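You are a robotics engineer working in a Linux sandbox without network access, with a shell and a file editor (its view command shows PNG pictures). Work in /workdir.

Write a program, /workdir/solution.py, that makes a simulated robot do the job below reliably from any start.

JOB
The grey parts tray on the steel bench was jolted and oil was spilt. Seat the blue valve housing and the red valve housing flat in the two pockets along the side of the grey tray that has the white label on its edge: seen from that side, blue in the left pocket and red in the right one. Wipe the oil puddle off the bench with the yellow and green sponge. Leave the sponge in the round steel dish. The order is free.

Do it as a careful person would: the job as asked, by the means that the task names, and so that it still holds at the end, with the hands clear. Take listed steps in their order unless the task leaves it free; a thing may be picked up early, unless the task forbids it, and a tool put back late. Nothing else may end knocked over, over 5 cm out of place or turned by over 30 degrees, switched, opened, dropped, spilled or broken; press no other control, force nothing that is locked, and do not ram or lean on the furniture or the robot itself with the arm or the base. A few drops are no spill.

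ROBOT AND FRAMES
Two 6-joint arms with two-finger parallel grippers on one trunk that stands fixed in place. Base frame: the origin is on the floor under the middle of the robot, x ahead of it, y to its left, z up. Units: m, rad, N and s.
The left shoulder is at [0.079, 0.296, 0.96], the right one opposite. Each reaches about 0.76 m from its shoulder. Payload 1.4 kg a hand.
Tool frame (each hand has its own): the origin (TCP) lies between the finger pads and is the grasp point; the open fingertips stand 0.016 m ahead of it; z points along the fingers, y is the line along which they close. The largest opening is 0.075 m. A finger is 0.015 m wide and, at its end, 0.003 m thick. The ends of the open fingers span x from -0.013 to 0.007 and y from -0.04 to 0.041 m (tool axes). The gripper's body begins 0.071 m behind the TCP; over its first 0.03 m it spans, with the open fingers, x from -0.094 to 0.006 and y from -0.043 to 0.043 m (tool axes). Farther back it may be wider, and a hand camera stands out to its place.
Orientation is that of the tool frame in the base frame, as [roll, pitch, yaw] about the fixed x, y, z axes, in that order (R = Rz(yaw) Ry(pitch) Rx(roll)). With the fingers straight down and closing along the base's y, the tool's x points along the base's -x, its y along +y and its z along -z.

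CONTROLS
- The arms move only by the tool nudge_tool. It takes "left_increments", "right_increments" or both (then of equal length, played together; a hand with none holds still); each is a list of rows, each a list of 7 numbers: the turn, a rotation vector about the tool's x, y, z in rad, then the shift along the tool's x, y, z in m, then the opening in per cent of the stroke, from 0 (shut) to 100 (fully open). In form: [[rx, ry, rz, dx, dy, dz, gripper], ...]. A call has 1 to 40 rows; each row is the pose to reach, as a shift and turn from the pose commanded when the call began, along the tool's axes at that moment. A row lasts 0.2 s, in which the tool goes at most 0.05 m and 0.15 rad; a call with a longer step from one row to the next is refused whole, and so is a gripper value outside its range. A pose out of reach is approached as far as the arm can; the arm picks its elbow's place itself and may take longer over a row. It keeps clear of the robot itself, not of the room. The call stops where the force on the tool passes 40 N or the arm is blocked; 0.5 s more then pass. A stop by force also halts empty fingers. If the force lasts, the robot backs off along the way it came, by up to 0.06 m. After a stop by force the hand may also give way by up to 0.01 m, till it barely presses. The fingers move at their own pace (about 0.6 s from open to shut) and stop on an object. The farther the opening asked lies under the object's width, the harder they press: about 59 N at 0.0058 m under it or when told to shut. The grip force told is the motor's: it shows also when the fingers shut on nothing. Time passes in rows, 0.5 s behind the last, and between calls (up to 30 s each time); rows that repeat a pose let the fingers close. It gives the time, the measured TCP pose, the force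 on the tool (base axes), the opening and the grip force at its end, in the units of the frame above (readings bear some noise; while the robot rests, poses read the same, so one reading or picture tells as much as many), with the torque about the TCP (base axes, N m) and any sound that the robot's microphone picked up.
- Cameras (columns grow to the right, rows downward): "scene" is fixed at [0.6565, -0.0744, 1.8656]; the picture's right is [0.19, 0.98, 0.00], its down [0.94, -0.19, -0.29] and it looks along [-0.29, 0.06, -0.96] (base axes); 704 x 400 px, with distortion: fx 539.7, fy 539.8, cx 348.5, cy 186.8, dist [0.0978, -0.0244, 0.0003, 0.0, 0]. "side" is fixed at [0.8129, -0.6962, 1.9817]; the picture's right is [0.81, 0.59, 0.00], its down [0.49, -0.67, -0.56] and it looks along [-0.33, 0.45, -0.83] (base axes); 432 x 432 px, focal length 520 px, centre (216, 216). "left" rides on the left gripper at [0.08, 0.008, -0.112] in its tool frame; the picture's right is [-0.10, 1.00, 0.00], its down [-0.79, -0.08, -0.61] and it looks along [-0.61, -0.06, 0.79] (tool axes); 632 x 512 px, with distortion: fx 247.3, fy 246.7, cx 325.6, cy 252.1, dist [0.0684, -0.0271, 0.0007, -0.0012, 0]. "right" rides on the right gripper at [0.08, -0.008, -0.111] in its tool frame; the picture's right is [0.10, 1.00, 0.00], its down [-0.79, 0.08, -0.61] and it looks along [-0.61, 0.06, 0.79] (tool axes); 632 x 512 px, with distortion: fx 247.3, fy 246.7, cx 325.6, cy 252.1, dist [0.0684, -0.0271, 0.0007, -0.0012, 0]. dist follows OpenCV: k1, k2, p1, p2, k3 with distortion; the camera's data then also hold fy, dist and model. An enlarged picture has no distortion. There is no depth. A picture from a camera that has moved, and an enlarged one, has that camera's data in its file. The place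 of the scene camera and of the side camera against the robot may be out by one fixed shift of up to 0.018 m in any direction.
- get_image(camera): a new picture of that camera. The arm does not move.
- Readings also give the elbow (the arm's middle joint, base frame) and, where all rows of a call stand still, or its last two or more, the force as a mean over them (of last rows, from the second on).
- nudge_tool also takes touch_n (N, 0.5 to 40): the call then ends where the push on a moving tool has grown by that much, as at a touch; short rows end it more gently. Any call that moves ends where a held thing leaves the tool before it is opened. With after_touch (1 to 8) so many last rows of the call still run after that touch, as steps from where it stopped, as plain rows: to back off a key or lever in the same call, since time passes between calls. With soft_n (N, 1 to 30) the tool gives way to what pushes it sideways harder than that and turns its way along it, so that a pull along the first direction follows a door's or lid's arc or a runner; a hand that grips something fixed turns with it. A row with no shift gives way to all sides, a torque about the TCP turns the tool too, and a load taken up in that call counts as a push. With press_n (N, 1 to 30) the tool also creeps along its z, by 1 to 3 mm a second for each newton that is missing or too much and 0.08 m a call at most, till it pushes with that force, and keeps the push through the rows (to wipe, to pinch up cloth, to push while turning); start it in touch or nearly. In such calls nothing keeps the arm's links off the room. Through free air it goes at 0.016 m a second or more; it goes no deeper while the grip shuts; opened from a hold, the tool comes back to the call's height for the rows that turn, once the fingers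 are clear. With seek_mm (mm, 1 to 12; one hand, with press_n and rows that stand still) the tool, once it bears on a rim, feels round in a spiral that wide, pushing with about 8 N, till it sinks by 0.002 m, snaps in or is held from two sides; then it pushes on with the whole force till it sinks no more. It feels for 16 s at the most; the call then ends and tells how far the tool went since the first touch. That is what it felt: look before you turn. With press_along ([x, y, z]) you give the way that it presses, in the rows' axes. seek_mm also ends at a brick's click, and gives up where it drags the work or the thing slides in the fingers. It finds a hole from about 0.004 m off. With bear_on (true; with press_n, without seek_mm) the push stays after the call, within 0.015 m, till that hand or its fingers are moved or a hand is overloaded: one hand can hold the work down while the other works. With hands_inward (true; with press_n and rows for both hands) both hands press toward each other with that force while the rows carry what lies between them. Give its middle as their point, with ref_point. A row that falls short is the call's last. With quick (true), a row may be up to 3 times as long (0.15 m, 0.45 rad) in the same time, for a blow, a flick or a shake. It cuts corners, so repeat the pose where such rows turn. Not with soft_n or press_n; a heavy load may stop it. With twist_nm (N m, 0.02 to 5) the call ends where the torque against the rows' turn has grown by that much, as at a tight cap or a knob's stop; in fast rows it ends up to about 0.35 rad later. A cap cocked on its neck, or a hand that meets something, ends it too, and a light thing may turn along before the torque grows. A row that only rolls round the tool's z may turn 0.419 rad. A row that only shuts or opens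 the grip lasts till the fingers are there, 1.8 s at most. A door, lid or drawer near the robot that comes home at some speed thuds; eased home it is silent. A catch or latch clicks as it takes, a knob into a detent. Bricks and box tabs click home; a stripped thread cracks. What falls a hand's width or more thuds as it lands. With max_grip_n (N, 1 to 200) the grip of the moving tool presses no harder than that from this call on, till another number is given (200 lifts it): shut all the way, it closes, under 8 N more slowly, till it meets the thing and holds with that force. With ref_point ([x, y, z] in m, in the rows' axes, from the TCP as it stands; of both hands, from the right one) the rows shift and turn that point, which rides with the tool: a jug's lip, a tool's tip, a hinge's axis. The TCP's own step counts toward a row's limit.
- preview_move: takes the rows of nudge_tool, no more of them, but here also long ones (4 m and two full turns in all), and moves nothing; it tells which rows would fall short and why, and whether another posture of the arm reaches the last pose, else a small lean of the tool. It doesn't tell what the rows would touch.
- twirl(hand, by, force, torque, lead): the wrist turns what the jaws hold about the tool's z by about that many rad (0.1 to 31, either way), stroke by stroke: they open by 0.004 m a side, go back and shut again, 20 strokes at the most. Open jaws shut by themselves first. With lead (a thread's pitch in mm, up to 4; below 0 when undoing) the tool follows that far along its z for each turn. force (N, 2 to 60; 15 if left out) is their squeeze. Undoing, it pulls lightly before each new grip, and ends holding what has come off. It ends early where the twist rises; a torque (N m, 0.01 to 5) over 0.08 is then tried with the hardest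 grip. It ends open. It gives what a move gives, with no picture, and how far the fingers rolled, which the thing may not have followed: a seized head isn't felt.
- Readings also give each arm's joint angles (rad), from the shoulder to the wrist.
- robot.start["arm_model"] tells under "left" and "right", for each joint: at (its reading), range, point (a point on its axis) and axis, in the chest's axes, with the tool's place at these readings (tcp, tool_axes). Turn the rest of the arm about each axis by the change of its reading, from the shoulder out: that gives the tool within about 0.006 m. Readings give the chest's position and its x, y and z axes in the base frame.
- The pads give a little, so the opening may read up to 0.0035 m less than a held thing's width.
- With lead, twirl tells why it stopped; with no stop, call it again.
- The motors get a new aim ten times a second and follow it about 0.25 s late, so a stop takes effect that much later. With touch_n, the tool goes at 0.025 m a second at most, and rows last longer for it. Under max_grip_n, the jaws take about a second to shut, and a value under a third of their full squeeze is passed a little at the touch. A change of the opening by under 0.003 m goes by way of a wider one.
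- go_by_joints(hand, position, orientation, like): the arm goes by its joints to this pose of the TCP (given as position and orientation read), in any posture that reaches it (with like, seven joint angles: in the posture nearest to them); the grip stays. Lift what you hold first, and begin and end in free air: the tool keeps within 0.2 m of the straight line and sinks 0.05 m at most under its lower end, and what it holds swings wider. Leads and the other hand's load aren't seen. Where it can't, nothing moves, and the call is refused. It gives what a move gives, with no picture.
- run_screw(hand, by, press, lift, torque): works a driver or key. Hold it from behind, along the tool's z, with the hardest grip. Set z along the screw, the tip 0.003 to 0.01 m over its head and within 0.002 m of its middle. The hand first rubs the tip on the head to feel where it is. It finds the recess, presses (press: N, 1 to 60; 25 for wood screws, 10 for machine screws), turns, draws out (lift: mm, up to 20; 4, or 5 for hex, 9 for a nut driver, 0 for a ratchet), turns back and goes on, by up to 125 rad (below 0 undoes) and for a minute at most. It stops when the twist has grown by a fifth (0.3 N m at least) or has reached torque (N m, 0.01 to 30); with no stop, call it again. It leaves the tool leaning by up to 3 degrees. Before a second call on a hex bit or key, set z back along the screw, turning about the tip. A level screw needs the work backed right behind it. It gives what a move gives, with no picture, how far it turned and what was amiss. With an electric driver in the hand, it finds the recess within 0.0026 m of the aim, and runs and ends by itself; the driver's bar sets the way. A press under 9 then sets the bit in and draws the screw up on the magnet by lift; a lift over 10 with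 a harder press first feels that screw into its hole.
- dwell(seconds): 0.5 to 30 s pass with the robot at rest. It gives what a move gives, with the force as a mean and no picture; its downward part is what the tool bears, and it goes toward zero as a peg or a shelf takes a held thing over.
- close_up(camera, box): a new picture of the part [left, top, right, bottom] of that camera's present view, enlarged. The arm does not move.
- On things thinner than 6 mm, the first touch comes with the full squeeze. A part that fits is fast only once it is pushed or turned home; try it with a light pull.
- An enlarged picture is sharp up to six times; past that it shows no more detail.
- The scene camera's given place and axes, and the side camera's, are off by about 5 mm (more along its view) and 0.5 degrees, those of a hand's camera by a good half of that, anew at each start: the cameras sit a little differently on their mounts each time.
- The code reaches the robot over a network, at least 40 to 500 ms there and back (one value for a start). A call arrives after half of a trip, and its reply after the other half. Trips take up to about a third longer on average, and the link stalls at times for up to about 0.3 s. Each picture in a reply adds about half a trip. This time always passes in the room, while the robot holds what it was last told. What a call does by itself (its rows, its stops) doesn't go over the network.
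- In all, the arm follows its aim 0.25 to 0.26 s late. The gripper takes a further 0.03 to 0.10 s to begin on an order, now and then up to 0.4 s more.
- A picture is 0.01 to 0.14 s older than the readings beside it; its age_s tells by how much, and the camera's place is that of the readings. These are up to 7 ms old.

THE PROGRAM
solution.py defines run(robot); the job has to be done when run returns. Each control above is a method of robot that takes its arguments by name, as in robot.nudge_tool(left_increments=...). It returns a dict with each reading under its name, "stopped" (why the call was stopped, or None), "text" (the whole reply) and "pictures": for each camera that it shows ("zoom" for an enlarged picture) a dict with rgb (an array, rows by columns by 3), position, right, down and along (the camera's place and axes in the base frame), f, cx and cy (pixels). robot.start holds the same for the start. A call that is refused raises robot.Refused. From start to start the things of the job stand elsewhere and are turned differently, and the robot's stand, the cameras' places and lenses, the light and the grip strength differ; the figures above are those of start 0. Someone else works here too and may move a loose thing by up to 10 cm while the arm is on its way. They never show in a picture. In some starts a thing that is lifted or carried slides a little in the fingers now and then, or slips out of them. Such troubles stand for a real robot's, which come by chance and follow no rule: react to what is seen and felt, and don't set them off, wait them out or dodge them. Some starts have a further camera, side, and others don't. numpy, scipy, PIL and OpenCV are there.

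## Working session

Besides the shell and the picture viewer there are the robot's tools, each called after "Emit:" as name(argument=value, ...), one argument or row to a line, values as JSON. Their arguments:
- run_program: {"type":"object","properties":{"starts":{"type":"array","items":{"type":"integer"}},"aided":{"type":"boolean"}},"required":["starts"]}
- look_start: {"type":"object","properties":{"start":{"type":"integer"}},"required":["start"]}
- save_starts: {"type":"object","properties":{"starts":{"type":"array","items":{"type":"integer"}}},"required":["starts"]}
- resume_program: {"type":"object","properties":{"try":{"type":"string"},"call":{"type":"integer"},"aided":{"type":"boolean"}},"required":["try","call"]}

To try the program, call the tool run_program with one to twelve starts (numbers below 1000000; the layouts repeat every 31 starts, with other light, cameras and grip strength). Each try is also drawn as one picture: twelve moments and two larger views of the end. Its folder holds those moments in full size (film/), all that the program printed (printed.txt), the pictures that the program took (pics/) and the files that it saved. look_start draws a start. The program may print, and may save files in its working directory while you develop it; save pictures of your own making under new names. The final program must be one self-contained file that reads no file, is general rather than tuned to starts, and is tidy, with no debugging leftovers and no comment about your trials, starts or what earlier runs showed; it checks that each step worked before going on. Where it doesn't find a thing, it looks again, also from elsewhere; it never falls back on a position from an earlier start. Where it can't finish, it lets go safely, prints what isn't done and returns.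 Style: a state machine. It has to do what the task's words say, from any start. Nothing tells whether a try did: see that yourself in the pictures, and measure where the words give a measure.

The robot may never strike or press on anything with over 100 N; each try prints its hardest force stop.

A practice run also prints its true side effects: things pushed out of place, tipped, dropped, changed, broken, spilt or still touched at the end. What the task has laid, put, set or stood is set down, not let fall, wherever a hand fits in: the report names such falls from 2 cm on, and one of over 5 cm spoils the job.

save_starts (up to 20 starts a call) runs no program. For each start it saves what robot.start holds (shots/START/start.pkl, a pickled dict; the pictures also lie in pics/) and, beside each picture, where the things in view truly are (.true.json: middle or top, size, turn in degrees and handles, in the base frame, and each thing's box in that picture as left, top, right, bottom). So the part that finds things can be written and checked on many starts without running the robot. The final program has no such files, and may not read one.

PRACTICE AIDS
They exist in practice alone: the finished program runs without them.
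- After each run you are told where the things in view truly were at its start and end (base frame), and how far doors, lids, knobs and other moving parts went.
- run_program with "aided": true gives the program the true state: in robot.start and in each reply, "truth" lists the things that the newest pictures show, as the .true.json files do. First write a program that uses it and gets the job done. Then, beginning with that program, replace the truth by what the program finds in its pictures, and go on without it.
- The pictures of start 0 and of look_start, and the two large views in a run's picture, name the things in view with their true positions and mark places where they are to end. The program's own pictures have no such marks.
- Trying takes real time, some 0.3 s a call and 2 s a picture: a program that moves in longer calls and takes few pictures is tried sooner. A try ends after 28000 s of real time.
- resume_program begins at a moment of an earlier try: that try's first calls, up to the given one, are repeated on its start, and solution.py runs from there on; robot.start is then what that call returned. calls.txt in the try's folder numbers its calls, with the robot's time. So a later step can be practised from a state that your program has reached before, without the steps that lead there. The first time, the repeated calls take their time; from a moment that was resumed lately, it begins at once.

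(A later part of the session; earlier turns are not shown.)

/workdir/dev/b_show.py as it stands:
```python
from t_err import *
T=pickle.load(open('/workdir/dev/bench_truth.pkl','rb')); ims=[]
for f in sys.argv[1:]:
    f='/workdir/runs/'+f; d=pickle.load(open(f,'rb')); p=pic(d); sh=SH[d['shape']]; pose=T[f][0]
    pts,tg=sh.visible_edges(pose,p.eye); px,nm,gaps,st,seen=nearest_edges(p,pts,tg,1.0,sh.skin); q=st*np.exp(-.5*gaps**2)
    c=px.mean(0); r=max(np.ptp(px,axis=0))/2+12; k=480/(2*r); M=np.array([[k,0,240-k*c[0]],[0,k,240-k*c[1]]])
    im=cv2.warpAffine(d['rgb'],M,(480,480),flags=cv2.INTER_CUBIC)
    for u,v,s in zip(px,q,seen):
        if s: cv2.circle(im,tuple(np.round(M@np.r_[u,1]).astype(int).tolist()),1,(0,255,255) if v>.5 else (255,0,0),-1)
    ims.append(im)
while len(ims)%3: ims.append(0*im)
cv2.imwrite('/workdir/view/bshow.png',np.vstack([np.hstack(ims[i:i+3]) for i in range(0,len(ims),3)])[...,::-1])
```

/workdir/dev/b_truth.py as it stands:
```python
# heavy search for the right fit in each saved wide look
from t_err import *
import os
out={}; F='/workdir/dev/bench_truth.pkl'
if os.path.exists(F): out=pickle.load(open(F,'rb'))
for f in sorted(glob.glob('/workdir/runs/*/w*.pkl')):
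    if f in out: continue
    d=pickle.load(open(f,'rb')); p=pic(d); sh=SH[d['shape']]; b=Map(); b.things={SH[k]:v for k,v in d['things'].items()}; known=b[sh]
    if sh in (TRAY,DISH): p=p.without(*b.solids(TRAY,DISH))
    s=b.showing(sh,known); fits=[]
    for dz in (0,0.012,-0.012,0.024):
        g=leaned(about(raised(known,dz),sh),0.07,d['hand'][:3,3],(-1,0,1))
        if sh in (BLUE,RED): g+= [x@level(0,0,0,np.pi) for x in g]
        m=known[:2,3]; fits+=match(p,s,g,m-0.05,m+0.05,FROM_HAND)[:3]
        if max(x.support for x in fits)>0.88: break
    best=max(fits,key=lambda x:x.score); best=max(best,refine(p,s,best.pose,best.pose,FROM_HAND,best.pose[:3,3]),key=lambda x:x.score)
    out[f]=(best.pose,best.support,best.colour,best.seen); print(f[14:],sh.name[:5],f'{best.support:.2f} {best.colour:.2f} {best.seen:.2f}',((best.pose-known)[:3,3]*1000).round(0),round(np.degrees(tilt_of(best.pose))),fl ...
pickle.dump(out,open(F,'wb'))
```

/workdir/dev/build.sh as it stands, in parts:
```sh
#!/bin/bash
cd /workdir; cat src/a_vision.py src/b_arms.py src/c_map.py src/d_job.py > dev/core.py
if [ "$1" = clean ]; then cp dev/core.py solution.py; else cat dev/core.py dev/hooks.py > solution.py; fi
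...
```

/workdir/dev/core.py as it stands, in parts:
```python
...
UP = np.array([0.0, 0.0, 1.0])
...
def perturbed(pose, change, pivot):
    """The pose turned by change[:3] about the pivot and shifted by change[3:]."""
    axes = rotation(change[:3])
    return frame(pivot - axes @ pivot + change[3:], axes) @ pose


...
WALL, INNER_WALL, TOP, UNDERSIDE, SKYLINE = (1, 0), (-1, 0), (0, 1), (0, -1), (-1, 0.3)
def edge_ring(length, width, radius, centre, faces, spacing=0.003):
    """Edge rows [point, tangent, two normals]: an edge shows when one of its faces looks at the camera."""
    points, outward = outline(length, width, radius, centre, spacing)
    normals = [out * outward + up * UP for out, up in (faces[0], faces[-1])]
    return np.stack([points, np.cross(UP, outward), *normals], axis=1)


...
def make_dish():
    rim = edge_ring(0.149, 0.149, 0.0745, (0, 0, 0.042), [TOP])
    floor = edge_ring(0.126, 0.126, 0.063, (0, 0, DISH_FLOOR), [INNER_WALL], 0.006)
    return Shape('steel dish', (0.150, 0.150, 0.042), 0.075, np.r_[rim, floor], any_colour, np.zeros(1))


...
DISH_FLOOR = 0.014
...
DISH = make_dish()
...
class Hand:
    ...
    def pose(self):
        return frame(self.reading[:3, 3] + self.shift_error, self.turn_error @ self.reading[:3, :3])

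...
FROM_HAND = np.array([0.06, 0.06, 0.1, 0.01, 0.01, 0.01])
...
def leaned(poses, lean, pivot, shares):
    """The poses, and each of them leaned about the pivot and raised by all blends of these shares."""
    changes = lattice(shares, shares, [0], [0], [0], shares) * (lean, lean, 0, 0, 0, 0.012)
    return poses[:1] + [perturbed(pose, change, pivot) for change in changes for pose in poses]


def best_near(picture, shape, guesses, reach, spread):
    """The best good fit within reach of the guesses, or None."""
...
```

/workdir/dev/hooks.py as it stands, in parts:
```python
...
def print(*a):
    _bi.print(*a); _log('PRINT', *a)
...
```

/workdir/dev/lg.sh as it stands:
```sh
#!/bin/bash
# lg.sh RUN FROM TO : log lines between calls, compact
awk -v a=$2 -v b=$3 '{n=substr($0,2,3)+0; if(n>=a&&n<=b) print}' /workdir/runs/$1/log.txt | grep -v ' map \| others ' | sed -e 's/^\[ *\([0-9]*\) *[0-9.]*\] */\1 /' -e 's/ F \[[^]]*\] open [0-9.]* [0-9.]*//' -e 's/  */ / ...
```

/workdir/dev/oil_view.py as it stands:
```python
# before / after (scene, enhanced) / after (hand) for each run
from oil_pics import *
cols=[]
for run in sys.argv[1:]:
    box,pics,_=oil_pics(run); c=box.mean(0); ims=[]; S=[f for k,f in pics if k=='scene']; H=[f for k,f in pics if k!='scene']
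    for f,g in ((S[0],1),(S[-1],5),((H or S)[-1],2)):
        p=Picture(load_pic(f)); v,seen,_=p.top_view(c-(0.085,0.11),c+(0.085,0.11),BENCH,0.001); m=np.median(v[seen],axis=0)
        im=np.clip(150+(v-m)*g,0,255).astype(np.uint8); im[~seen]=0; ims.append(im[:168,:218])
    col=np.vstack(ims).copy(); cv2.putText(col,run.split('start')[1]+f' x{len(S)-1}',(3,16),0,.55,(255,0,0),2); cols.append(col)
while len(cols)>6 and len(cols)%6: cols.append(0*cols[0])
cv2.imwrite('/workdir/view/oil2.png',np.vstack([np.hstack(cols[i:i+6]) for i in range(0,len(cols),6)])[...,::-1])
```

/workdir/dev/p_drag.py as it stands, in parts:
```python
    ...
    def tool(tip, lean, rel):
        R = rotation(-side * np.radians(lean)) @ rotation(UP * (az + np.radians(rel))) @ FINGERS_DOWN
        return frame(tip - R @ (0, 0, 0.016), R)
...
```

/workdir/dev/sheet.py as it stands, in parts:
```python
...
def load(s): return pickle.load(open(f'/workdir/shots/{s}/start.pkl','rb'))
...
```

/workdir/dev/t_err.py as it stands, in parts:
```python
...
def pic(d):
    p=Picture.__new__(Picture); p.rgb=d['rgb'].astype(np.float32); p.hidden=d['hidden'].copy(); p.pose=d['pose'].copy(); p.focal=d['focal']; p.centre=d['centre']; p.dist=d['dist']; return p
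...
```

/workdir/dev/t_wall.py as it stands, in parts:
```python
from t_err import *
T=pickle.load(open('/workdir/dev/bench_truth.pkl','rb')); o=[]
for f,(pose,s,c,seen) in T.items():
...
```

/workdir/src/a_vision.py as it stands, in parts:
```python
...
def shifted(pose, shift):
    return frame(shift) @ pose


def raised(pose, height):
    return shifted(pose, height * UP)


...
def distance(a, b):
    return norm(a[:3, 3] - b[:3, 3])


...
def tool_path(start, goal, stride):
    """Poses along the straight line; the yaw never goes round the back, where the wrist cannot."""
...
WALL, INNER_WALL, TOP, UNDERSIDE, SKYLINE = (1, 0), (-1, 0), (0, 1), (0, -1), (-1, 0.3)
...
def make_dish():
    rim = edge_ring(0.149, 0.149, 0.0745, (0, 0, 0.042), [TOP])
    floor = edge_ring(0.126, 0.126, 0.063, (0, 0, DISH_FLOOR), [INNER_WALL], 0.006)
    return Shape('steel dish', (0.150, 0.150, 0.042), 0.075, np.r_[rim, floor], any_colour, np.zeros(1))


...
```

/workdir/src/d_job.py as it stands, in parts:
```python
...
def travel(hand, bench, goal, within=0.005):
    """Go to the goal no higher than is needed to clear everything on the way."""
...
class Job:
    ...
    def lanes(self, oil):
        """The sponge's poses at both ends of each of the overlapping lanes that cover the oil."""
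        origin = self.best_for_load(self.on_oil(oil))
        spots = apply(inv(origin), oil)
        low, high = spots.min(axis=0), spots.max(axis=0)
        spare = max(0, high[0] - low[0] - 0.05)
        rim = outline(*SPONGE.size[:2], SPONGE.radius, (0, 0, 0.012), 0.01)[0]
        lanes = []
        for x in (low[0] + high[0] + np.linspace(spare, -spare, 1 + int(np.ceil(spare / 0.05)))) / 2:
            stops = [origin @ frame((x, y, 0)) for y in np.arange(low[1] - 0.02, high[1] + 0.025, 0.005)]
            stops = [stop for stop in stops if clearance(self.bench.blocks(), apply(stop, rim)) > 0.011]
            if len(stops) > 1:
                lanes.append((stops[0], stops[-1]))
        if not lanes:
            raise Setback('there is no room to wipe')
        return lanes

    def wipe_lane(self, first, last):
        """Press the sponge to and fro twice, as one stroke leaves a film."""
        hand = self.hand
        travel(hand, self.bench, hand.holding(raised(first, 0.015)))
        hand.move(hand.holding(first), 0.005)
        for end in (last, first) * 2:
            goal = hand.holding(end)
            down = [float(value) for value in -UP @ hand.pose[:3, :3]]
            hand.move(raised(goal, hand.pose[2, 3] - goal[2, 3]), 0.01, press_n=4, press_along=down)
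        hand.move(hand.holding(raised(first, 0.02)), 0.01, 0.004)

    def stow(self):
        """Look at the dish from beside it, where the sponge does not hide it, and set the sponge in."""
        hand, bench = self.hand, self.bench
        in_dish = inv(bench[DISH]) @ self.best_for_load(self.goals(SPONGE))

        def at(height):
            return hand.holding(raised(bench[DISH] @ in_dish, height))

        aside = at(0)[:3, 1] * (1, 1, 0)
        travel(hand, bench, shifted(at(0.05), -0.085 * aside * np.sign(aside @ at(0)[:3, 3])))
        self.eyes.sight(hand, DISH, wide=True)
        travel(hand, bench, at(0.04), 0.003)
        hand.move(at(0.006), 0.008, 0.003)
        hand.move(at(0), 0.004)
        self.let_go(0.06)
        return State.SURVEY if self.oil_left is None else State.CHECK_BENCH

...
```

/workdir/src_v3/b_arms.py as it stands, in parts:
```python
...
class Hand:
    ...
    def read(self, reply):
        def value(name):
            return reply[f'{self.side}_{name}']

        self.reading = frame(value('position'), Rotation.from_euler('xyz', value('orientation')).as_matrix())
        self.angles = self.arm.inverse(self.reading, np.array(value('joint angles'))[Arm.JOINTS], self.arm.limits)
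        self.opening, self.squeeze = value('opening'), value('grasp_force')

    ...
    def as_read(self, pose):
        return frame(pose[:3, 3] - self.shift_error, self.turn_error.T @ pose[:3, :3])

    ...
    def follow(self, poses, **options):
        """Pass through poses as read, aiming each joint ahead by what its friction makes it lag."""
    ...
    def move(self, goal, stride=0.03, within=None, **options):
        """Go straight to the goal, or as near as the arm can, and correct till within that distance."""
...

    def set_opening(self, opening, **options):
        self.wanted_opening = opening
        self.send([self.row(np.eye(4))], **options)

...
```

View /workdir/view/oil2.png

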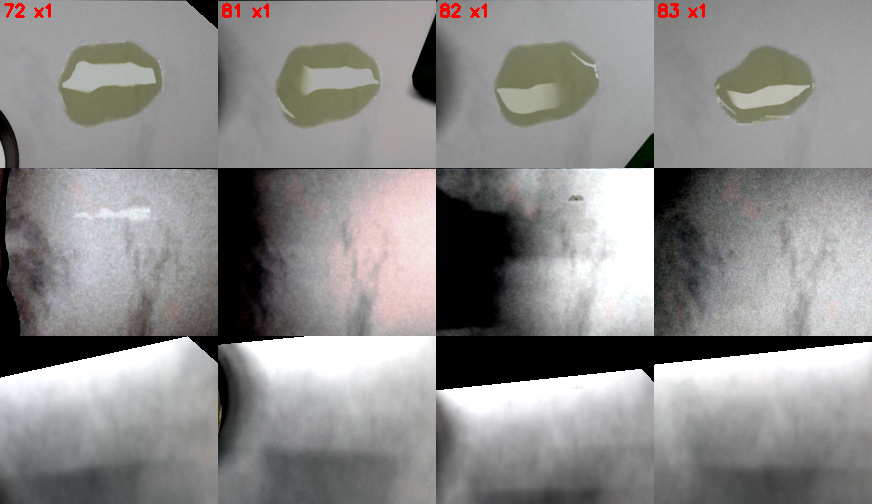

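```bash
cd /workdir; for r in 72 82 83; do grep -B1 -A1 "press_n" runs/015_start$r/log.txt | head -6 | sed -e 's/^\[ *\([0-9]*\) *[0-9.]*\] */\1 /; s/{.*//; s/  */ /g' | cut -c1-150; done; grep -h press_n runs/014*/log.txt | sed -e 's/^.*tilt/tilt/; s/{.*//; s/  */ /g' | cut -c1-100
```

```text
83 move right 4 (412.8,-230.2,828.3) yaw-179.9 tilt0.2 miss [-0.2 -0.2 1.7] 0.1 F [0.0, 0.5, 2.0] open 0.0352 9.7 
84 move right 14 (415.3,-110.2,820.7) yaw179.6 tilt1.7 miss [ 2.3 -10.2 -7.6] 1.8 F [-4.4, -5.6, 5.9] open 0.0355 10.9 
85 move right 12 (422.4,-199.4,815.5) yaw-179.8 tilt7.1 miss [ 9.4 30.6 -5.2] 7.0 F [3.7, 4.4, 8.9] open 0.0355 11.5 
86 move right 10 (412.6,-143.4,814.8) yaw179.4 tilt9.4 miss [ -0.4 -43.4 -0.7] 9.4 F [-3.2, -7.9, 8.7] open 0.0355 10.9 
87 move right 9 (414.8,-171.2,814.9) yaw179.9 tilt12.8 miss [ 1.8 58.8 0.1] 12.8 F [-0.1, 6.8, 9.9] open 0.0338 9.7 
88 move right 7 (405.8,-257.4,827.2) yaw-180.0 tilt8.0 miss [ -7.2 -27.4 -19.4] 8.1 F [-0.3, 1.6, -1.0] open 0.034 11.3 
78 move right 4 (397.4,-255.4,826.0) yaw-180.0 tilt16.0 miss [-0.6 0.6 -0.1] 0.1 F [-0.1, 1.1, 1.4] open 0.0349 9.8 
79 move right 14 (412.1,-126.1,819.3) yaw179.8 tilt18.7 miss [ 14.1 -10.1 -6.7] 3.2 F [-3.8, -6.3, 5.8] open 0.0352 10.6 
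80 move right 14 (418.9,-209.9,817.8) yaw179.3 tilt23.3 miss [20.9 46.1 -1.5] 11.4 F [-2.2, 6.9, 8.9] open 0.0333 7.5 
81 move right 10 (414.0,-174.6,817.3) yaw179.6 tilt22.9 miss [ 16. -58.6 -0.5] 14.5 F [1.3, -8.0, 11.3] open 0.0333 7.1 
82 move right 9 (408.6,-201.7,816.8) yaw-179.9 tilt22.0 miss [10.6 54.3 -0.5] 13.2 F [3.9, 6.0, 7.0] open 0.0336 8.1 
83 move right 7 (363.4,-276.9,822.8) yaw-179.9 tilt8.9 miss [-34.6 -20.9 -23.3] 11.0 F [1.3, 1.5, -3.0] open 0.0339 10.0 
71 move right 3 (408.9,-258.7,828.9) yaw-179.9 tilt20.2 miss [0.1 0.3 1.6] 0.3 F [-1.3, 0.0, 4.7] open 0.0331 9.2 
72 move right 14 (420.5,-127.0,822.2) yaw-180.0 tilt22.8 miss [11.7 -8. -6.7] 3.4 F [-3.4, -5.4, 5.3] open 0.0333 10.3 
73 move right 14 (433.1,-225.3,819.4) yaw179.8 tilt26.1 miss [24.3 33.7 -2.8] 9.2 F [3.3, 5.3, 7.5] open 0.0333 9.7 
74 move right 11 (414.1,-161.3,815.1) yaw179.6 tilt23.1 miss [ 5.3 -42.3 -4.3] 10.6 F [-1.0, -8.1, 10.5] open 0.0331 9.2 
75 move right 10 (416.2,-202.3,819.3) yaw179.8 tilt24.4 miss [ 7.4 56.7 4.2] 13.9 F [2.8, 7.8, 10.6] open 0.0329 7.5 
76 move right 7 (383.7,-285.1,825.5) yaw-179.7 tilt15.8 miss [-25.1 -26.1 -21.8] 10.5 F [0.2, 2.0, -0.2] open 0.0331 9.6 
tilt31.4 miss [15.4 -6.6 -4.6] 3.9 F [-5.2, -7.0, 5.1] open 0.0331 10.5 
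tilt31.4 miss [16. -5.4 -4.2] 3.9 F [-4.9, -4.5, 4.5] open 0.0331 10.7 
tilt1.5 miss [ 1.8 -11. -5.5] 1.5 F [-5.1, -6.8, 5.2] open 0.0361 10.6 
tilt1.8 miss [-0.2 -9.3 -5.5] 1.8 F [-4.4, -6.2, 5.8] open 0.0361 10.4 
tilt18.2 miss [ 9.8 -10. -7.1] 3.2 F [-3.2, -5.4, 5.9] open 0.0336 9.8 
tilt17.7 miss [ 8.4 -7.5 -6.6] 2.4 F [-3.3, -5.6, 4.8] open 0.0336 10.4 
tilt22.0 miss [10.5 -6.5 -9.2] 2.6 F [-3.6, -7.9, 5.2] open 0.033 11.1 
tilt22.4 miss [11.6 -4.9 -8.6] 2.8 F [-4.3, -6.2, 4.5] open 0.033 10.4 
tilt1.9 miss [ 1.1 -10.7 -8.9] 2.0 F [-3.5, -5.0, 4.8] open 0.0382 10.3 
tilt1.5 miss [ 1.6 -8.9 -8.6] 1.5 F [-4.4, -4.6, 5.0] open 0.0382 10.4 
tilt2.5 miss [ -0.7 -14. -3.1] 2.5 F [-3.8, -5.8, 6.1] open 0.0338 10.1 
tilt2.1 miss [ 0.2 -12.3 -3.1] 2.1 F [-7.4, -8.6, 6.8] open 0.0338 10.4 
tilt22.8 miss [10.8 -8.6 -7.2] 3.1 F [-4.1, -6.7, 4.7] open 0.0335 9.8 
tilt23.1 miss [12.7 -8.7 -7.4] 3.3 F [-4.6, -6.7, 5.1] open 0.0335 10.2 
tilt27.1 miss [13. -7.8 -8.6] 3.7 F [-3.1, -5.9, 5.6] open 0.0349 10.5 
tilt26.9 miss [13.8 -7.6 -8.3] 3.5 F [-3.9, -8.4, 6.1] open 0.0339 11.0 
tilt9.5 miss [ 5.2 -14.3 -4.8] 2.7 F [-6.0, -7.2, 5.7] open 0.0335 9.6 
tilt9.7 miss [ 6.8 -11.7 -4.9] 2.4 F [-4.4, -5.8, 6.3] open 0.0335 9.8 
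tilt19.6 miss [15.2 -9. -2.9] 3.8 F [-4.7, -5.4, 5.5] open 0.0329 9.4 
tilt19.3 miss [13.2 -9.4 -3.1] 3.4 F [-4.5, -5.3, 5.3] open 0.0329 9.0 
tilt10.4 miss [10.8 -9.2 -6. ] 2.7 F [-7.8, -6.7, 5.8] open 0.0331 10.2 
tilt9.9 miss [ 8.6 -10.3 -5.8] 2.4 F [0.1, -2.0, 6.4] open 0.0331 10.7 
```

```bash
cd /workdir/dev; python3 b_truth.py > /tmp/bt.txt; grep 'steel' /tmp/bt.txt | cut -c1-80; python3 b_show.py $(grep '015.*steel' /tmp/bt.txt | cut -d' ' -f1) $(grep '014_start81.*steel' /tmp/bt.txt | cut -d' ' -f1)
```

```text
014_start30/w128_77.pkl steel 0.79 1.00 0.45 [ 7. -5. -3.] 2
014_start63/w101_64.pkl steel 0.90 1.00 0.46 [ 0. -9. -5.] 1
014_start64/w095_65.pkl steel 0.91 1.00 0.53 [ 7.  6. -1.] 2
014_start68/w093_60.pkl steel 0.91 1.00 0.49 [ 2.  4. -3.] 2
014_start72/w089_55.pkl steel 0.92 1.00 0.44 [ 6. -9. -3.] 2
014_start73/w095_61.pkl steel 0.96 1.00 0.53 [-3. -8. -4.] 2
014_start75/w106_73.pkl steel 0.90 1.00 0.49 [ 2. 11. -4.] 0
014_start78/w095_60.pkl steel 0.86 1.00 0.47 [ 1. -4. -2.] 0
014_start79/w104_62.pkl steel 0.94 1.00 0.54 [-10.  12.  -6.] 4
014_start81/w098_59.pkl steel 0.59 1.00 0.41 [ 6.  3. -8.] 4
014_start81/w169_102.pkl steel 0.54 1.00 0.42 [10.  2. -7.] 2
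015_start72/w106_63.pkl steel 0.87 1.00 0.67 [ 7. -5. -1.] 1
015_start81/w107_68.pkl steel 0.86 1.00 0.64 [ 7. 12. -1.] 5
015_start82/w103_59.pkl steel 0.69 1.00 0.71 [  0. -12.  -1.] 5
015_start83/w093_60.pkl steel 0.85 1.00 0.66 [10.  2.  4.] 2
```

View /workdir/view/bshow.png

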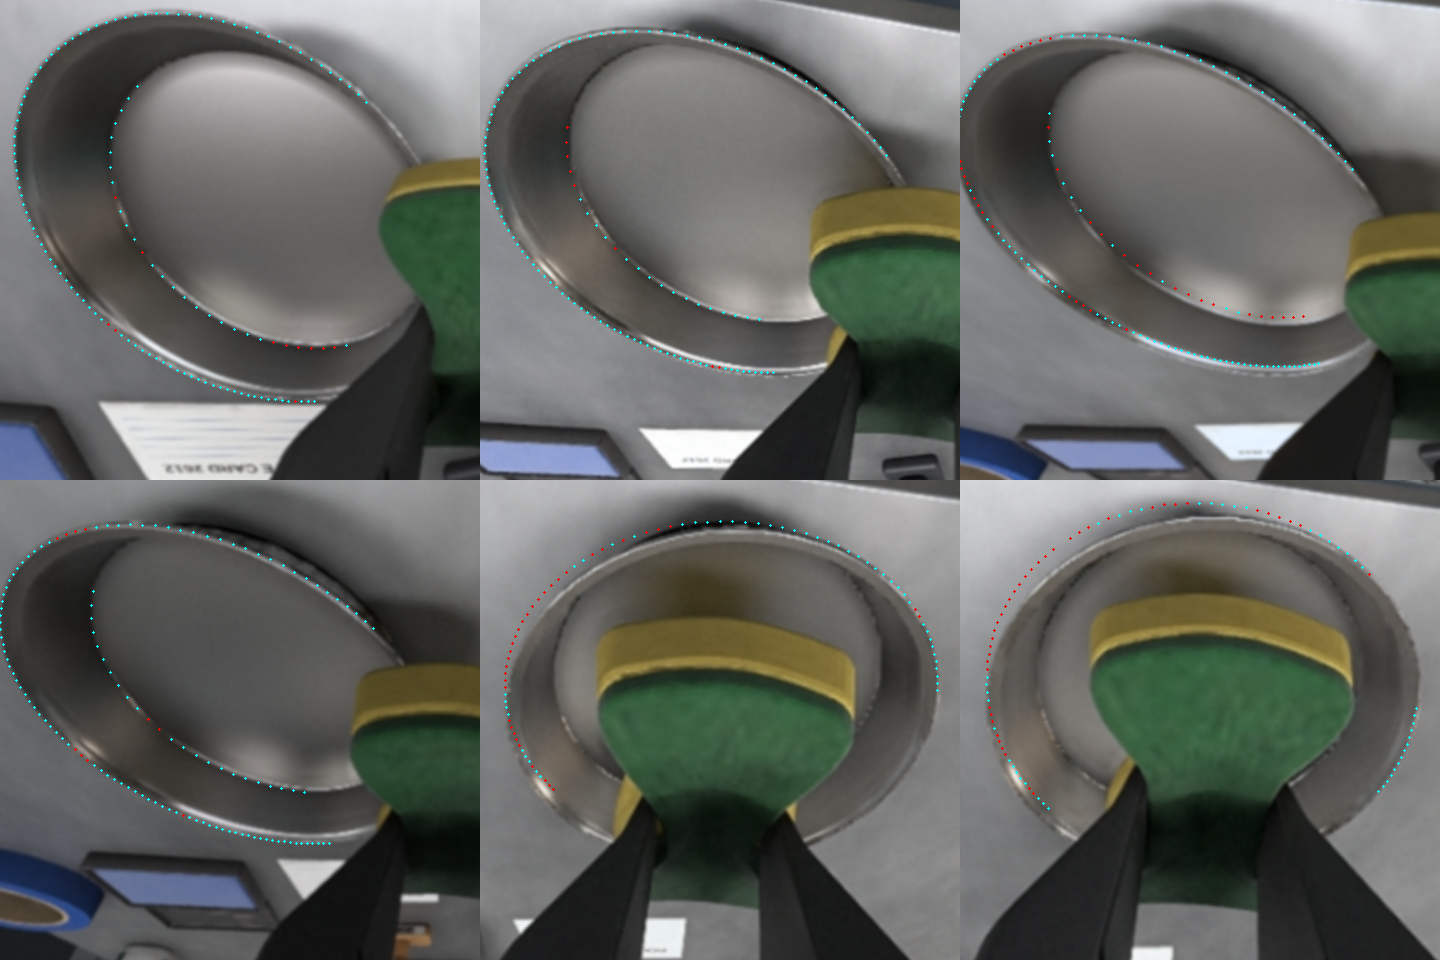

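```bash
cd /workdir/dev; cat > t_dish.py <<'E'
from t_err import *
import core
T=pickle.load(open('/workdir/dev/bench_truth.pkl','rb'))
F=[f for f in T if '/015_' in f and pickle.load(open(f,'rb'))['shape']=='steel dish']
def model(o,zo,i,zi,fl,sp,faces):
    R=[edge_ring(o,o,o/2,(0,0,zo),[TOP]),edge_ring(fl,fl,fl/2,(0,0,DISH_FLOOR),faces,sp)]
    if i: R.append(edge_ring(i,i,i/2,(0,0,zi),[TOP]))
    return replace(DISH,edges=np.concatenate(R))
class H: pass
for args in eval(sys.argv[1]):
    sh=model(*args); core.DISH=sh; out=[]
    for f in F:
        d=pickle.load(open(f,'rb')); pose=T[f][0]; rng=np.random.default_rng(0); X=[]; S=[]
        for k in range(6):
            ch=np.r_[rng.normal(0,.025,2),0,rng.normal(0,.006,2),rng.normal(0,.004)]; g=perturbed(pose,ch,d['hand'][:3,3])
            fit=best_near(pic(d),sh,leaned([g],.08,d['hand'][:3,3],(-1,0,1)),.04,FROM_HAND)
            if fit is None: continue
            flat=perturbed(fit.pose,np.r_[np.cross(fit.pose[:3,2],UP),0,0,0],d['hand'][:3,3]); X.append(np.r_[flat[:3,3]-d['hand'][:3,3],fit.pose[:2,2]*0.0573]*1000); S.append(fit.support)
        X=np.array(X); out.append(f"{np.median(X,0).round().astype(int)} sd{X.std(0)[:3].max():.1f} s{min(S):.2f}-{max(S):.2f}" if len(X) else 'none')
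    print(args[:6],len(args[6]),*out,flush=True)
E
python3 t_dish.py "[(.149,.042,0,0,.126,.006,[INNER_WALL]),(.149,.042,0,0,.126,.003,[INNER_WALL]),(.150,.041,.143,.041,.126,.003,[INNER_WALL]),(.150,.041,.145,.042,.126,.002,[INNER_WALL]),(.150,.041,0,0,.126,.002,[(-1,.3)])]" &  python3 t_dish.py "[(.149,.042,0,0,.124,.003,[INNER_WALL]),(.149,.042,0,0,.128,.003,[INNER_WALL]),(.151,.040,0,0,.126,.003,[INNER_WALL]),(.147,.042,0,0,.126,.003,[INNER_WALL]),(.151,.042,0,0,.126,.003,[INNER_WALL])]"; wait
```

```text
(0.149, 0.042, 0, 0, 0.126, 0.006) 1 [   7  -90 -102   -1    3] sd5.3 s0.82-0.87 [  13  -65 -105    0    6] sd4.6 s0.78-0.92 [   9  -92 -104    1    6] sd2.0 s0.70-0.77 [ 16 -80 -93   0   3] sd3.2 s0.78-0.85
(0.149, 0.042, 0, 0, 0.124, 0.003) 1 [  6 -90 -98  -1   2] sd3.8 s0.81-0.85 [ 12 -66 -99   0   4] sd1.1 s0.86-0.90 [   8  -92 -102    1    6] sd1.9 s0.69-0.78 [ 16 -80 -94   1   3] sd1.8 s0.80-0.85
(0.149, 0.042, 0, 0, 0.126, 0.003) 1 [  7 -90 -97   0   2] sd6.0 s0.72-0.87 [ 12 -65 -97   0   4] sd3.3 s0.80-0.91 [   9  -92 -104    1    6] sd3.4 s0.71-0.82 [ 15 -79 -90   0   2] sd3.3 s0.77-0.84
(0.149, 0.042, 0, 0, 0.128, 0.003) 1 [   7  -89 -100    0    2] sd4.2 s0.78-0.86 [ 13 -65 -99   1   4] sd5.1 s0.77-0.81 [   9  -92 -104    2    6] sd2.1 s0.70-0.76 [ 17 -82 -97   0   3] sd4.3 s0.77-0.80
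(0.151, 0.04, 0, 0, 0.126, 0.003) 1 [  9 -89 -96   1   2] sd5.9 s0.75-0.87 [ 14 -66 -97   1   4] sd2.2 s0.76-0.84 [  11  -92 -101    2    5] sd3.2 s0.67-0.73 [ 17 -80 -91   1   3] sd4.1 s0.78-0.80
(0.15, 0.041, 0.143, 0.041, 0.126, 0.003) 1 [  8 -94 -99  -1   1] sd5.6 s0.63-0.72 [ 11 -67 -97   0   3] sd2.1 s0.69-0.79 [  8 -86 -99   2   6] sd3.1 s0.63-0.69 [ 13 -73 -91   1   4] sd3.9 s0.63-0.72
(0.147, 0.042, 0, 0, 0.126, 0.003) 1 [  6 -89 -99   0   3] sd2.0 s0.79-0.86 [ 10 -65 -95   1   4] sd4.2 s0.76-0.87 [   8  -91 -102    1    6] sd1.7 s0.68-0.75 [ 13 -78 -86   0   1] sd7.2 s0.73-0.82
(0.15, 0.041, 0.145, 0.042, 0.126, 0.002) 1 [  7 -91 -98  -1   1] sd6.0 s0.67-0.71 [ 12 -65 -98   1   5] sd3.1 s0.69-0.76 [  10  -93 -103    1    5] sd4.7 s0.60-0.66 [ 12 -77 -89   1   3] sd4.8 s0.62-0.69
(0.151, 0.042, 0, 0, 0.126, 0.003) 1 [   7  -92 -101   -1    2] sd3.4 s0.77-0.87 [ 13 -66 -99   0   4] sd1.8 s0.80-0.93 [   9  -91 -103    1    6] sd1.7 s0.73-0.83 [ 18 -80 -95   1   3] sd2.1 s0.80-0.85
(0.15, 0.041, 0, 0, 0.126, 0.002) 1 [  8 -89 -96   0   1] sd4.1 s0.71-0.88 [ 13 -65 -95   1   4] sd2.9 s0.82-0.88 [  9 -89 -95   2   5] sd4.5 s0.67-0.80 [ 15 -75 -90   0   3] sd4.6 s0.76-0.81
```

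```bash
cd /workdir; python3 - <<'E'
p='src/a_vision.py'; s=open(p).read()
s=s.replace('''    rim = edge_ring(0.149, 0.149, 0.0745, (0, 0, 0.042), [TOP])
    floor = edge_ring(0.126, 0.126, 0.063, (0, 0, DISH_FLOOR), [INNER_WALL], 0.006)''','''    rim = edge_ring(0.150, 0.150, 0.075, (0, 0, 0.042), [TOP])
    floor = edge_ring(0.125, 0.125, 0.0625, (0, 0, DISH_FLOOR), [INNER_WALL], 0.004)''')
open(p,'w').write(s)
p='src/b_arms.py'; s=open(p).read()
s=s.replace('''    def set_opening(self''','''    def rub(self, goal, force):
        """Go to the goal and back, pressing down with this force."""
        path = tool_path(self.reading, self.as_read(goal), max(0.01, distance(self.pose, goal) / 16))
        down = [float(value) for value in -UP @ self.pose[:3, :3]]
        self.follow(path[1:] + path[-2::-1], press_n=force, press_along=down)

    def set_opening(self''')
open(p,'w').write(s)
p='src/d_job.py'; s=open(p).read()
a=s.index('    def wipe_lane'); b=s.index('    def stow')
s=s[:a]+'''    def wipe_lane(self, *ends):
        """Press the sponge along the lane and back, aiming short by what leaning fingers slide on as they press."""
        hand = self.hand
        first, last = (shifted(tool, -0.03 * tool[:3, 2] * (1, 1, 0)) for tool in map(hand.holding, ends))
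        travel(hand, self.bench, raised(first, 0.015))
        hand.move(first, 0.005)
        hand.rub(last, 4)
        hand.move(raised(hand.pose, 0.025), 0.01, 0.004)

'''+s[b:]
s=s.replace("spare = max(0, high[0] - low[0] - 0.05)","spare = max(0, high[0] - low[0] - 0.024)").replace("np.ceil(spare / 0.05)","np.ceil(spare / 0.032)")
open(p,'w').write(s)
E
dev/build.sh
```

```text
1712 solution.py
```

Emit:
run_program(
  starts=[72,82,83,85],
)

```text
start 72: the program ran to its end; ended at 163 s after 115 calls; force stops 0; side effects: none; picture: runs/016_start72/film.png
truly, at the start (base frame, m): valve housing middle [0.36, 0.062, 0.811], turned -15.0 degrees; grey tray first pocket top [0.424, 0.277, 0.808], turned -90.0 degrees; valve housing middle [0.509, 0.08, 0.811], turned 1.0 degrees; grey tray second pocket top [0.424, 0.183, 0.808], turned -90.0 degrees; sponge middle [0.38, -0.012, 0.816]; screw dish top [0.482, -0.359, 0.814], turned 58.0 degrees; part tray middle [0.46, 0.23, 0.808], turned -90.0 degrees; valve housing middle [0.496, 0.183, 0.819], turned -90.0 degrees; valve housing middle [0.496, 0.277, 0.819], turned -90.0 degrees; steel parts dish middle [0.482, -0.359, 0.821], turned 58.0 degrees; code reader middle [0.674, -0.249, 0.883], turned -160.0 degrees; part tray middle [0.662, 0.05, 0.808], turned -92.0 degrees; dust plug middle [0.698, 0.109, 0.835], turned -92.0 degrees
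truly, at the end (base frame, m): valve housing middle [0.423, 0.277, 0.819], turned -90.0 degrees; grey tray first pocket top [0.424, 0.277, 0.808], turned -90.0 degrees; valve housing middle [0.424, 0.184, 0.819], turned -90.0 degrees; grey tray second pocket top [0.424, 0.183, 0.808], turned -90.0 degrees; sponge middle [0.486, -0.357, 0.83]; screw dish top [0.482, -0.359, 0.814], turned 58.0 degrees; steel parts dish middle [0.482, -0.359, 0.821], turned 58.0 degrees; valve housing middle [0.496, 0.277, 0.819], turned -90.0 degrees; part tray middle [0.46, 0.23, 0.808], turned -90.0 degrees; valve housing middle [0.496, 0.183, 0.819], turned -90.0 degrees; tools drawer middle [0.483, -0.449, 0.647], slid to 0.0 (shut 0.0, open 0.4); cell lamp switch middle [0.645, 0.432, 0.867], turned to 90.0 degrees (shut 0.0, open 90.0); start button middle [0.645, 0.482, 0.862], slid to -0.0 (shut 0.0, open 0.004); reset button middle [0.645, 0.528, 0.862], slid to -0.0 (shut 0.0, open 0.004)
truly, parts that move: start button slides from 0 (shut) to 4 (open) mm: -0 at the start, -0 to -0 on the way, -0 at the end; cell lamp switch turns from 0 (shut) to 90 (open) degrees: 90 at the start, 90 to 90 on the way, 90 at the end; reset button slides from 0 (shut) to 4 (open) mm: -0 at the start, -0 to -0 on the way, -0 at the end; tools drawer slides from 0 (shut) to 400 (open) mm: 0 at the start, 0 to 0 on the way, 0 at the end; shuttle switch turns from 0 (shut) to 90 (open) degrees: 0 at the start, 0 to 0 on the way, 0 at the end; spares drawer slides from 0 (shut) to 400 (open) mm: 0 at the start, 0 to 0 on the way, 0 at the end; ultrasonic bath timer knob turns from 0 (shut) to 270 (open) degrees: 0 at the start, 0 to 0 on the way, 0 at the end; ultrasonic bath power button slides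 from 0 (shut) to 2 (open) mm: -0 at the start, -0 to -0 on the way, -0 at the end
The job is done.
calls 115 clock 163.2 cpu 19

start 82: the program ran to its end; ended at 174 s after 115 calls; force stops 0; side effects: none; picture: runs/016_start82/film.png
truly, at the start (base frame, m): valve housing middle [0.341, 0.027, 0.811], turned 142.0 degrees; grey tray first pocket top [0.424, 0.277, 0.808], turned -90.0 degrees; valve housing middle [0.519, 0.068, 0.811], turned 3.0 degrees; grey tray second pocket top [0.424, 0.183, 0.808], turned -90.0 degrees; sponge middle [0.499, -0.061, 0.816]; screw dish top [0.392, -0.374, 0.814], turned -47.0 degrees; part tray middle [0.46, 0.23, 0.808], turned -90.0 degrees; valve housing middle [0.496, 0.183, 0.819], turned -90.0 degrees; valve housing middle [0.496, 0.277, 0.819], turned -90.0 degrees; steel parts dish middle [0.392, -0.374, 0.821], turned -47.0 degrees; part tray middle [0.662, 0.05, 0.808], turned -92.0 degrees; dust plug middle [0.698, 0.109, 0.835], turned -92.0 degrees; valve housing middle [0.7, 0.096, 0.819], turned -92.0 degrees; dust plug middle [0.695, 0.015, 0.835], turned -92.0 degrees
truly, at the end (base frame, m): valve housing middle [0.425, 0.278, 0.819], turned -90.0 degrees; grey tray first pocket top [0.424, 0.277, 0.808], turned -90.0 degrees; valve housing middle [0.425, 0.184, 0.819], turned -90.0 degrees; grey tray second pocket top [0.424, 0.183, 0.808], turned -90.0 degrees; sponge middle [0.396, -0.366, 0.83]; screw dish top [0.392, -0.374, 0.814], turned -47.0 degrees; steel parts dish middle [0.392, -0.374, 0.821], turned -47.0 degrees; valve housing middle [0.496, 0.277, 0.819], turned -90.0 degrees; part tray middle [0.46, 0.23, 0.808], turned -90.0 degrees; tools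 drawer middle [0.483, -0.449, 0.647], slid to 0.0 (shut 0.0, open 0.4); valve housing middle [0.496, 0.183, 0.819], turned -90.0 degrees; route card middle [0.64, -0.42, 0.801], turned -87.0 degrees
truly, parts that move: start button slides from 0 (shut) to 4 (open) mm: -0 at the start, -0 to -0 on the way, -0 at the end; cell lamp switch turns from 0 (shut) to 90 (open) degrees: 90 at the start, 90 to 90 on the way, 90 at the end; reset button slides from 0 (shut) to 4 (open) mm: -0 at the start, -0 to -0 on the way, -0 at the end; tools drawer slides from 0 (shut) to 400 (open) mm: 0 at the start, 0 to 0 on the way, 0 at the end; shuttle switch turns from 0 (shut) to 90 (open) degrees: 0 at the start, 0 to 0 on the way, 0 at the end; spares drawer slides from 0 (shut) to 400 (open) mm: 0 at the start, 0 to 0 on the way, 0 at the end
The job is done.
calls 115 clock 173.4 cpu 21

start 83: the program ran to its end; ended at 191 s after 114 calls; force stops 0; side effects: none; picture: runs/016_start83/film.png
truly, at the start (base frame, m): valve housing middle [0.431, 0.079, 0.811], turned -104.0 degrees; grey tray first pocket top [0.424, 0.277, 0.808], turned -90.0 degrees; valve housing middle [0.515, 0.043, 0.811], turned 129.0 degrees; grey tray second pocket top [0.424, 0.183, 0.808], turned -90.0 degrees; sponge middle [0.572, -0.137, 0.816]; screw dish top [0.438, -0.438, 0.814], turned -129.0 degrees; valve housing middle [0.496, 0.277, 0.819], turned -90.0 degrees; part tray middle [0.46, 0.23, 0.808], turned -90.0 degrees; steel parts dish middle [0.438, -0.438, 0.821], turned -129.0 degrees; valve housing middle [0.496, 0.183, 0.819], turned -90.0 degrees; cell lamp switch middle [0.645, 0.432, 0.867], turned to 90.0 degrees (shut 0.0, open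 90.0); start button middle [0.645, 0.482, 0.862], slid to -0.0 (shut 0.0, open 0.004); code reader middle [0.674, -0.249, 0.883], turned -160.0 degrees; reset button middle [0.645, 0.528, 0.862], slid to -0.0 (shut 0.0, open 0.004); shuttle switch middle [0.645, 0.582, 0.867], turned to 0.0 degrees (shut 0.0, open 90.0)
truly, at the end (base frame, m): valve housing middle [0.424, 0.277, 0.819], turned -90.0 degrees; grey tray first pocket top [0.424, 0.277, 0.808], turned -90.0 degrees; valve housing middle [0.423, 0.184, 0.819], turned 90.0 degrees; grey tray second pocket top [0.424, 0.183, 0.808], turned -90.0 degrees; sponge middle [0.443, -0.432, 0.83]; screw dish top [0.438, -0.438, 0.814], turned -129.0 degrees; steel parts dish middle [0.438, -0.438, 0.821], turned -129.0 degrees; valve housing middle [0.496, 0.277, 0.819], turned -90.0 degrees; part tray middle [0.46, 0.23, 0.808], turned -90.0 degrees; tools drawer middle [0.483, -0.449, 0.647], slid to 0.0 (shut 0.0, open 0.4); valve housing middle [0.496, 0.183, 0.819], turned -90.0 degrees; start button middle [0.645, 0.482, 0.862], slid to -0.0 (shut 0.0, open 0.004); cell lamp switch middle [0.645, 0.432, 0.867], turned to 90.0 degrees (shut 0.0, open 90.0)
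truly, parts that move: cell lamp switch turns from 0 (shut) to 90 (open) degrees: 90 at the start, 90 to 90 on the way, 90 at the end; start button slides from 0 (shut) to 4 (open) mm: -0 at the start, -0 to -0 on the way, -0 at the end; reset button slides from 0 (shut) to 4 (open) mm: -0 at the start, -0 to -0 on the way, -0 at the end; shuttle switch turns from 0 (shut) to 90 (open) degrees: 0 at the start, 0 to 0 on the way, 0 at the end; tools drawer slides from 0 (shut) to 400 (open) mm: 0 at the start, 0 to 0 on the way, 0 at the end; ultrasonic bath timer knob turns from 0 (shut) to 270 (open) degrees: 0 at the start, 0 to 0 on the way, 0 at the end
The job is done.
calls 114 clock 190.1 cpu 24

start 85: the program ran to its end; ended at 205 s after 116 calls; force stops 0; side effects: none; picture: runs/016_start85/film.png
truly, at the start (base frame, m): valve housing middle [0.469, 0.169, 0.811], turned -159.0 degrees; grey tray first pocket top [0.474, 0.377, 0.808], turned -90.0 degrees; valve housing middle [0.549, 0.143, 0.811], turned 120.0 degrees; grey tray second pocket top [0.474, 0.283, 0.808], turned -90.0 degrees; sponge middle [0.435, 0.044, 0.816]; screw dish top [0.459, -0.303, 0.814], turned -126.0 degrees; steel parts dish middle [0.459, -0.303, 0.821], turned -126.0 degrees; part tray middle [0.51, 0.33, 0.808], turned -90.0 degrees; valve housing middle [0.546, 0.377, 0.819], turned -90.0 degrees; valve housing middle [0.546, 0.283, 0.819], turned -90.0 degrees
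truly, at the end (base frame, m): valve housing middle [0.474, 0.379, 0.819], turned -89.0 degrees; grey tray first pocket top [0.474, 0.377, 0.808], turned -90.0 degrees; valve housing middle [0.472, 0.282, 0.819], turned -90.0 degrees; grey tray second pocket top [0.474, 0.283, 0.808], turned -90.0 degrees; sponge middle [0.464, -0.298, 0.83]; screw dish top [0.459, -0.303, 0.814], turned -126.0 degrees; steel parts dish middle [0.459, -0.303, 0.821], turned -126.0 degrees; part tray middle [0.51, 0.33, 0.808], turned -90.0 degrees; valve housing middle [0.546, 0.377, 0.819], turned -90.0 degrees; valve housing middle [0.546, 0.283, 0.819], turned -90.0 degrees
truly, parts that move: cell lamp switch turns from 0 (shut) to 90 (open) degrees: 90 at the start, 90 to 90 on the way, 90 at the end; start button slides from 0 (shut) to 4 (open) mm: -0 at the start, -0 to -0 on the way, -0 at the end; reset button slides from 0 (shut) to 4 (open) mm: -0 at the start, -0 to -0 on the way, -0 at the end; tools drawer slides from 0 (shut) to 400 (open) mm: 0 at the start, 0 to 0 on the way, 0 at the end; spares drawer slides from 0 (shut) to 400 (open) mm: 0 at the start, 0 to 0 on the way, 0 at the end
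The job is done.
calls 116 clock 204.4 cpu 19
```

```bash
cd /workdir; cd dev; python3 oil_view.py 016_start{72,82,83,85}; cd ..; grep -h 'fit steel dish 0.0[45]\|fit steel dish 0.13' runs/016*/log.txt | cut -c1-110; for r in 82 83; do grep -A1 "press_n" runs/016_start$r/log.txt | head -2 | sed -e 's/^\[ *\([0-9]*\) *[0-9.]*\] */\1 /; s/{.*//; s/  */ /g' | cut -c1-150; done; for r in 72 82 83 85; do grep -h 'err right' runs/016_start$r/log.txt | cut -c1-70 | tail -2; done; dev/lg.sh 016_start82 104 111
```

```text
[105  149.0]    fit steel dish 0.04 OK  s0.71 c1.00 v0.72 (489.5,-360.8,786.8) yaw1.5 tilt2.7
[105  149.0]    fit steel dish 0.05 OK  s0.73 c1.00 v0.71 (488.6,-358.9,788.5) yaw-0.6 tilt2.8
[105  149.0]    fit steel dish 0.13 OK  s0.87 c1.00 v0.68 (485.9,-351.0,797.1) yaw-1.5 tilt1.5
[105  158.4]    fit steel dish 0.04 BAD s0.59 c1.00 v0.73 (385.6,-394.4,792.1) yaw-2.2 tilt2.0
[105  158.4]    fit steel dish 0.05 OK  s0.76 c1.00 v0.72 (380.9,-389.4,798.7) yaw-1.6 tilt6.4
[104  172.5]    fit steel dish 0.04 OK  s0.86 c1.00 v0.65 (449.7,-440.3,801.2) yaw-2.2 tilt2.9
[104  172.5]    fit steel dish 0.05 OK  s0.81 c1.00 v0.66 (452.4,-443.8,798.3) yaw-1.4 tilt3.5
[106  185.5]    fit steel dish 0.04 OK  s0.79 c1.00 v0.71 (464.9,-308.2,794.2) yaw-1.5 tilt4.9
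[106  185.5]    fit steel dish 0.05 OK  s0.82 c1.00 v0.70 (463.3,-305.9,796.3) yaw-2.4 tilt3.6
77 move right 28 (427.3,-218.3,817.9) yaw179.5 tilt23.2 miss [25.7 37.5 -7.9] 10.7 F [1.9, 6.9, 7.8] open 0.0336 8.1 
78 move right 3 (416.2,-241.1,821.0) yaw179.6 tilt18.0 miss [-11.1 -22.8 -21.9] 7.6 F [-0.3, 2.1, -1.6] open 0.0339 10.2 
78 move right 30 (443.0,-233.4,818.4) yaw179.4 tilt28.0 miss [ 32.1 25.8 -10.1] 9.5 F [-1.0, 4.7, 7.2] open 0.0331 10.4 
79 move right 3 (430.9,-243.9,824.3) yaw179.6 tilt23.9 miss [-12.1 -10.5 -19.1] 5.0 F [0.9, 1.8, 0.9] open 0.0331 9.9 
[ 70   89.5]    err right [ 2.6 10.4 -3.6] [-1.2  0.8 -5.1]
[105  149.0]    err right [-5.3 15.1  1.2] [-0.1  1.9 -3.6]
[ 68   93.6]    err right [-10.9  -9.   -8.2] [-1.   5.8 -1. ]
[105  158.4]    err right [-16.3  -6.    3. ] [5.2 4.7 0.3]
[ 69  104.7]    err right [ 9.9  1.9 -3.4] [-3.3  1.3  1.2]
[104  172.5]    err right [-4.1 -3.9 -0.9] [-0.6  0.4  2.6]
[ 71  112.0]    err right [ 2.9 -3.1 -7.8] [-2.2  2.6  1.6]
[106  185.5]    err right [-5.4 -2.1  0.5] [1.  0.9 2.4]
104 move right 5 (372.5,-291.3,889.0) yaw180.0 tilt15.7 miss [-0.7 -0.4 0.4] 0.1 
105 load s0.34 c1.00 (378.2,-291.3,864.4) yaw-0.1 tilt0.1 inhand [ 1.2 0. 25.2] dturn [ 0. -0. 0.]
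105 fit steel dish 0.04 BAD s0.59 c1.00 v0.73 (385.6,-394.4,792.1) yaw-2.2 tilt2.0
105 fit steel dish 0.05 OK s0.76 c1.00 v0.72 (380.9,-389.4,798.7) yaw-1.6 tilt6.4
105 err right [-16.3 -6. 3. ] [5.2 4.7 0.3]
106 move right 5 (372.2,-375.7,881.6) yaw-179.7 tilt15.3 miss [-1. 0.1 -2. ] 0.5 
107 move right 1 (374.9,-375.4,879.8) yaw180.0 tilt15.9 miss [1.7 0.4 1.2] 0.2 
108 move right 5 (373.3,-375.8,847.7) yaw179.9 tilt16.1 miss [0.1 0. 3.1] 0.4 
109 move right 3 (374.1,-375.6,842.6) yaw-180.0 tilt16.0 miss [0.9 0.2 4. ] 0.3 
110 grip (0.075,) 0.0746 0.1 (373.3,-377.0,840.4) yaw-179.9 tilt15.7 
111 move right 7 (373.4,-377.6,900.0) yaw179.9 tilt15.9 miss [ 0.1 -0.6 -0.4] 0.2 
111 STATE CHECK_BENCH sponge
```

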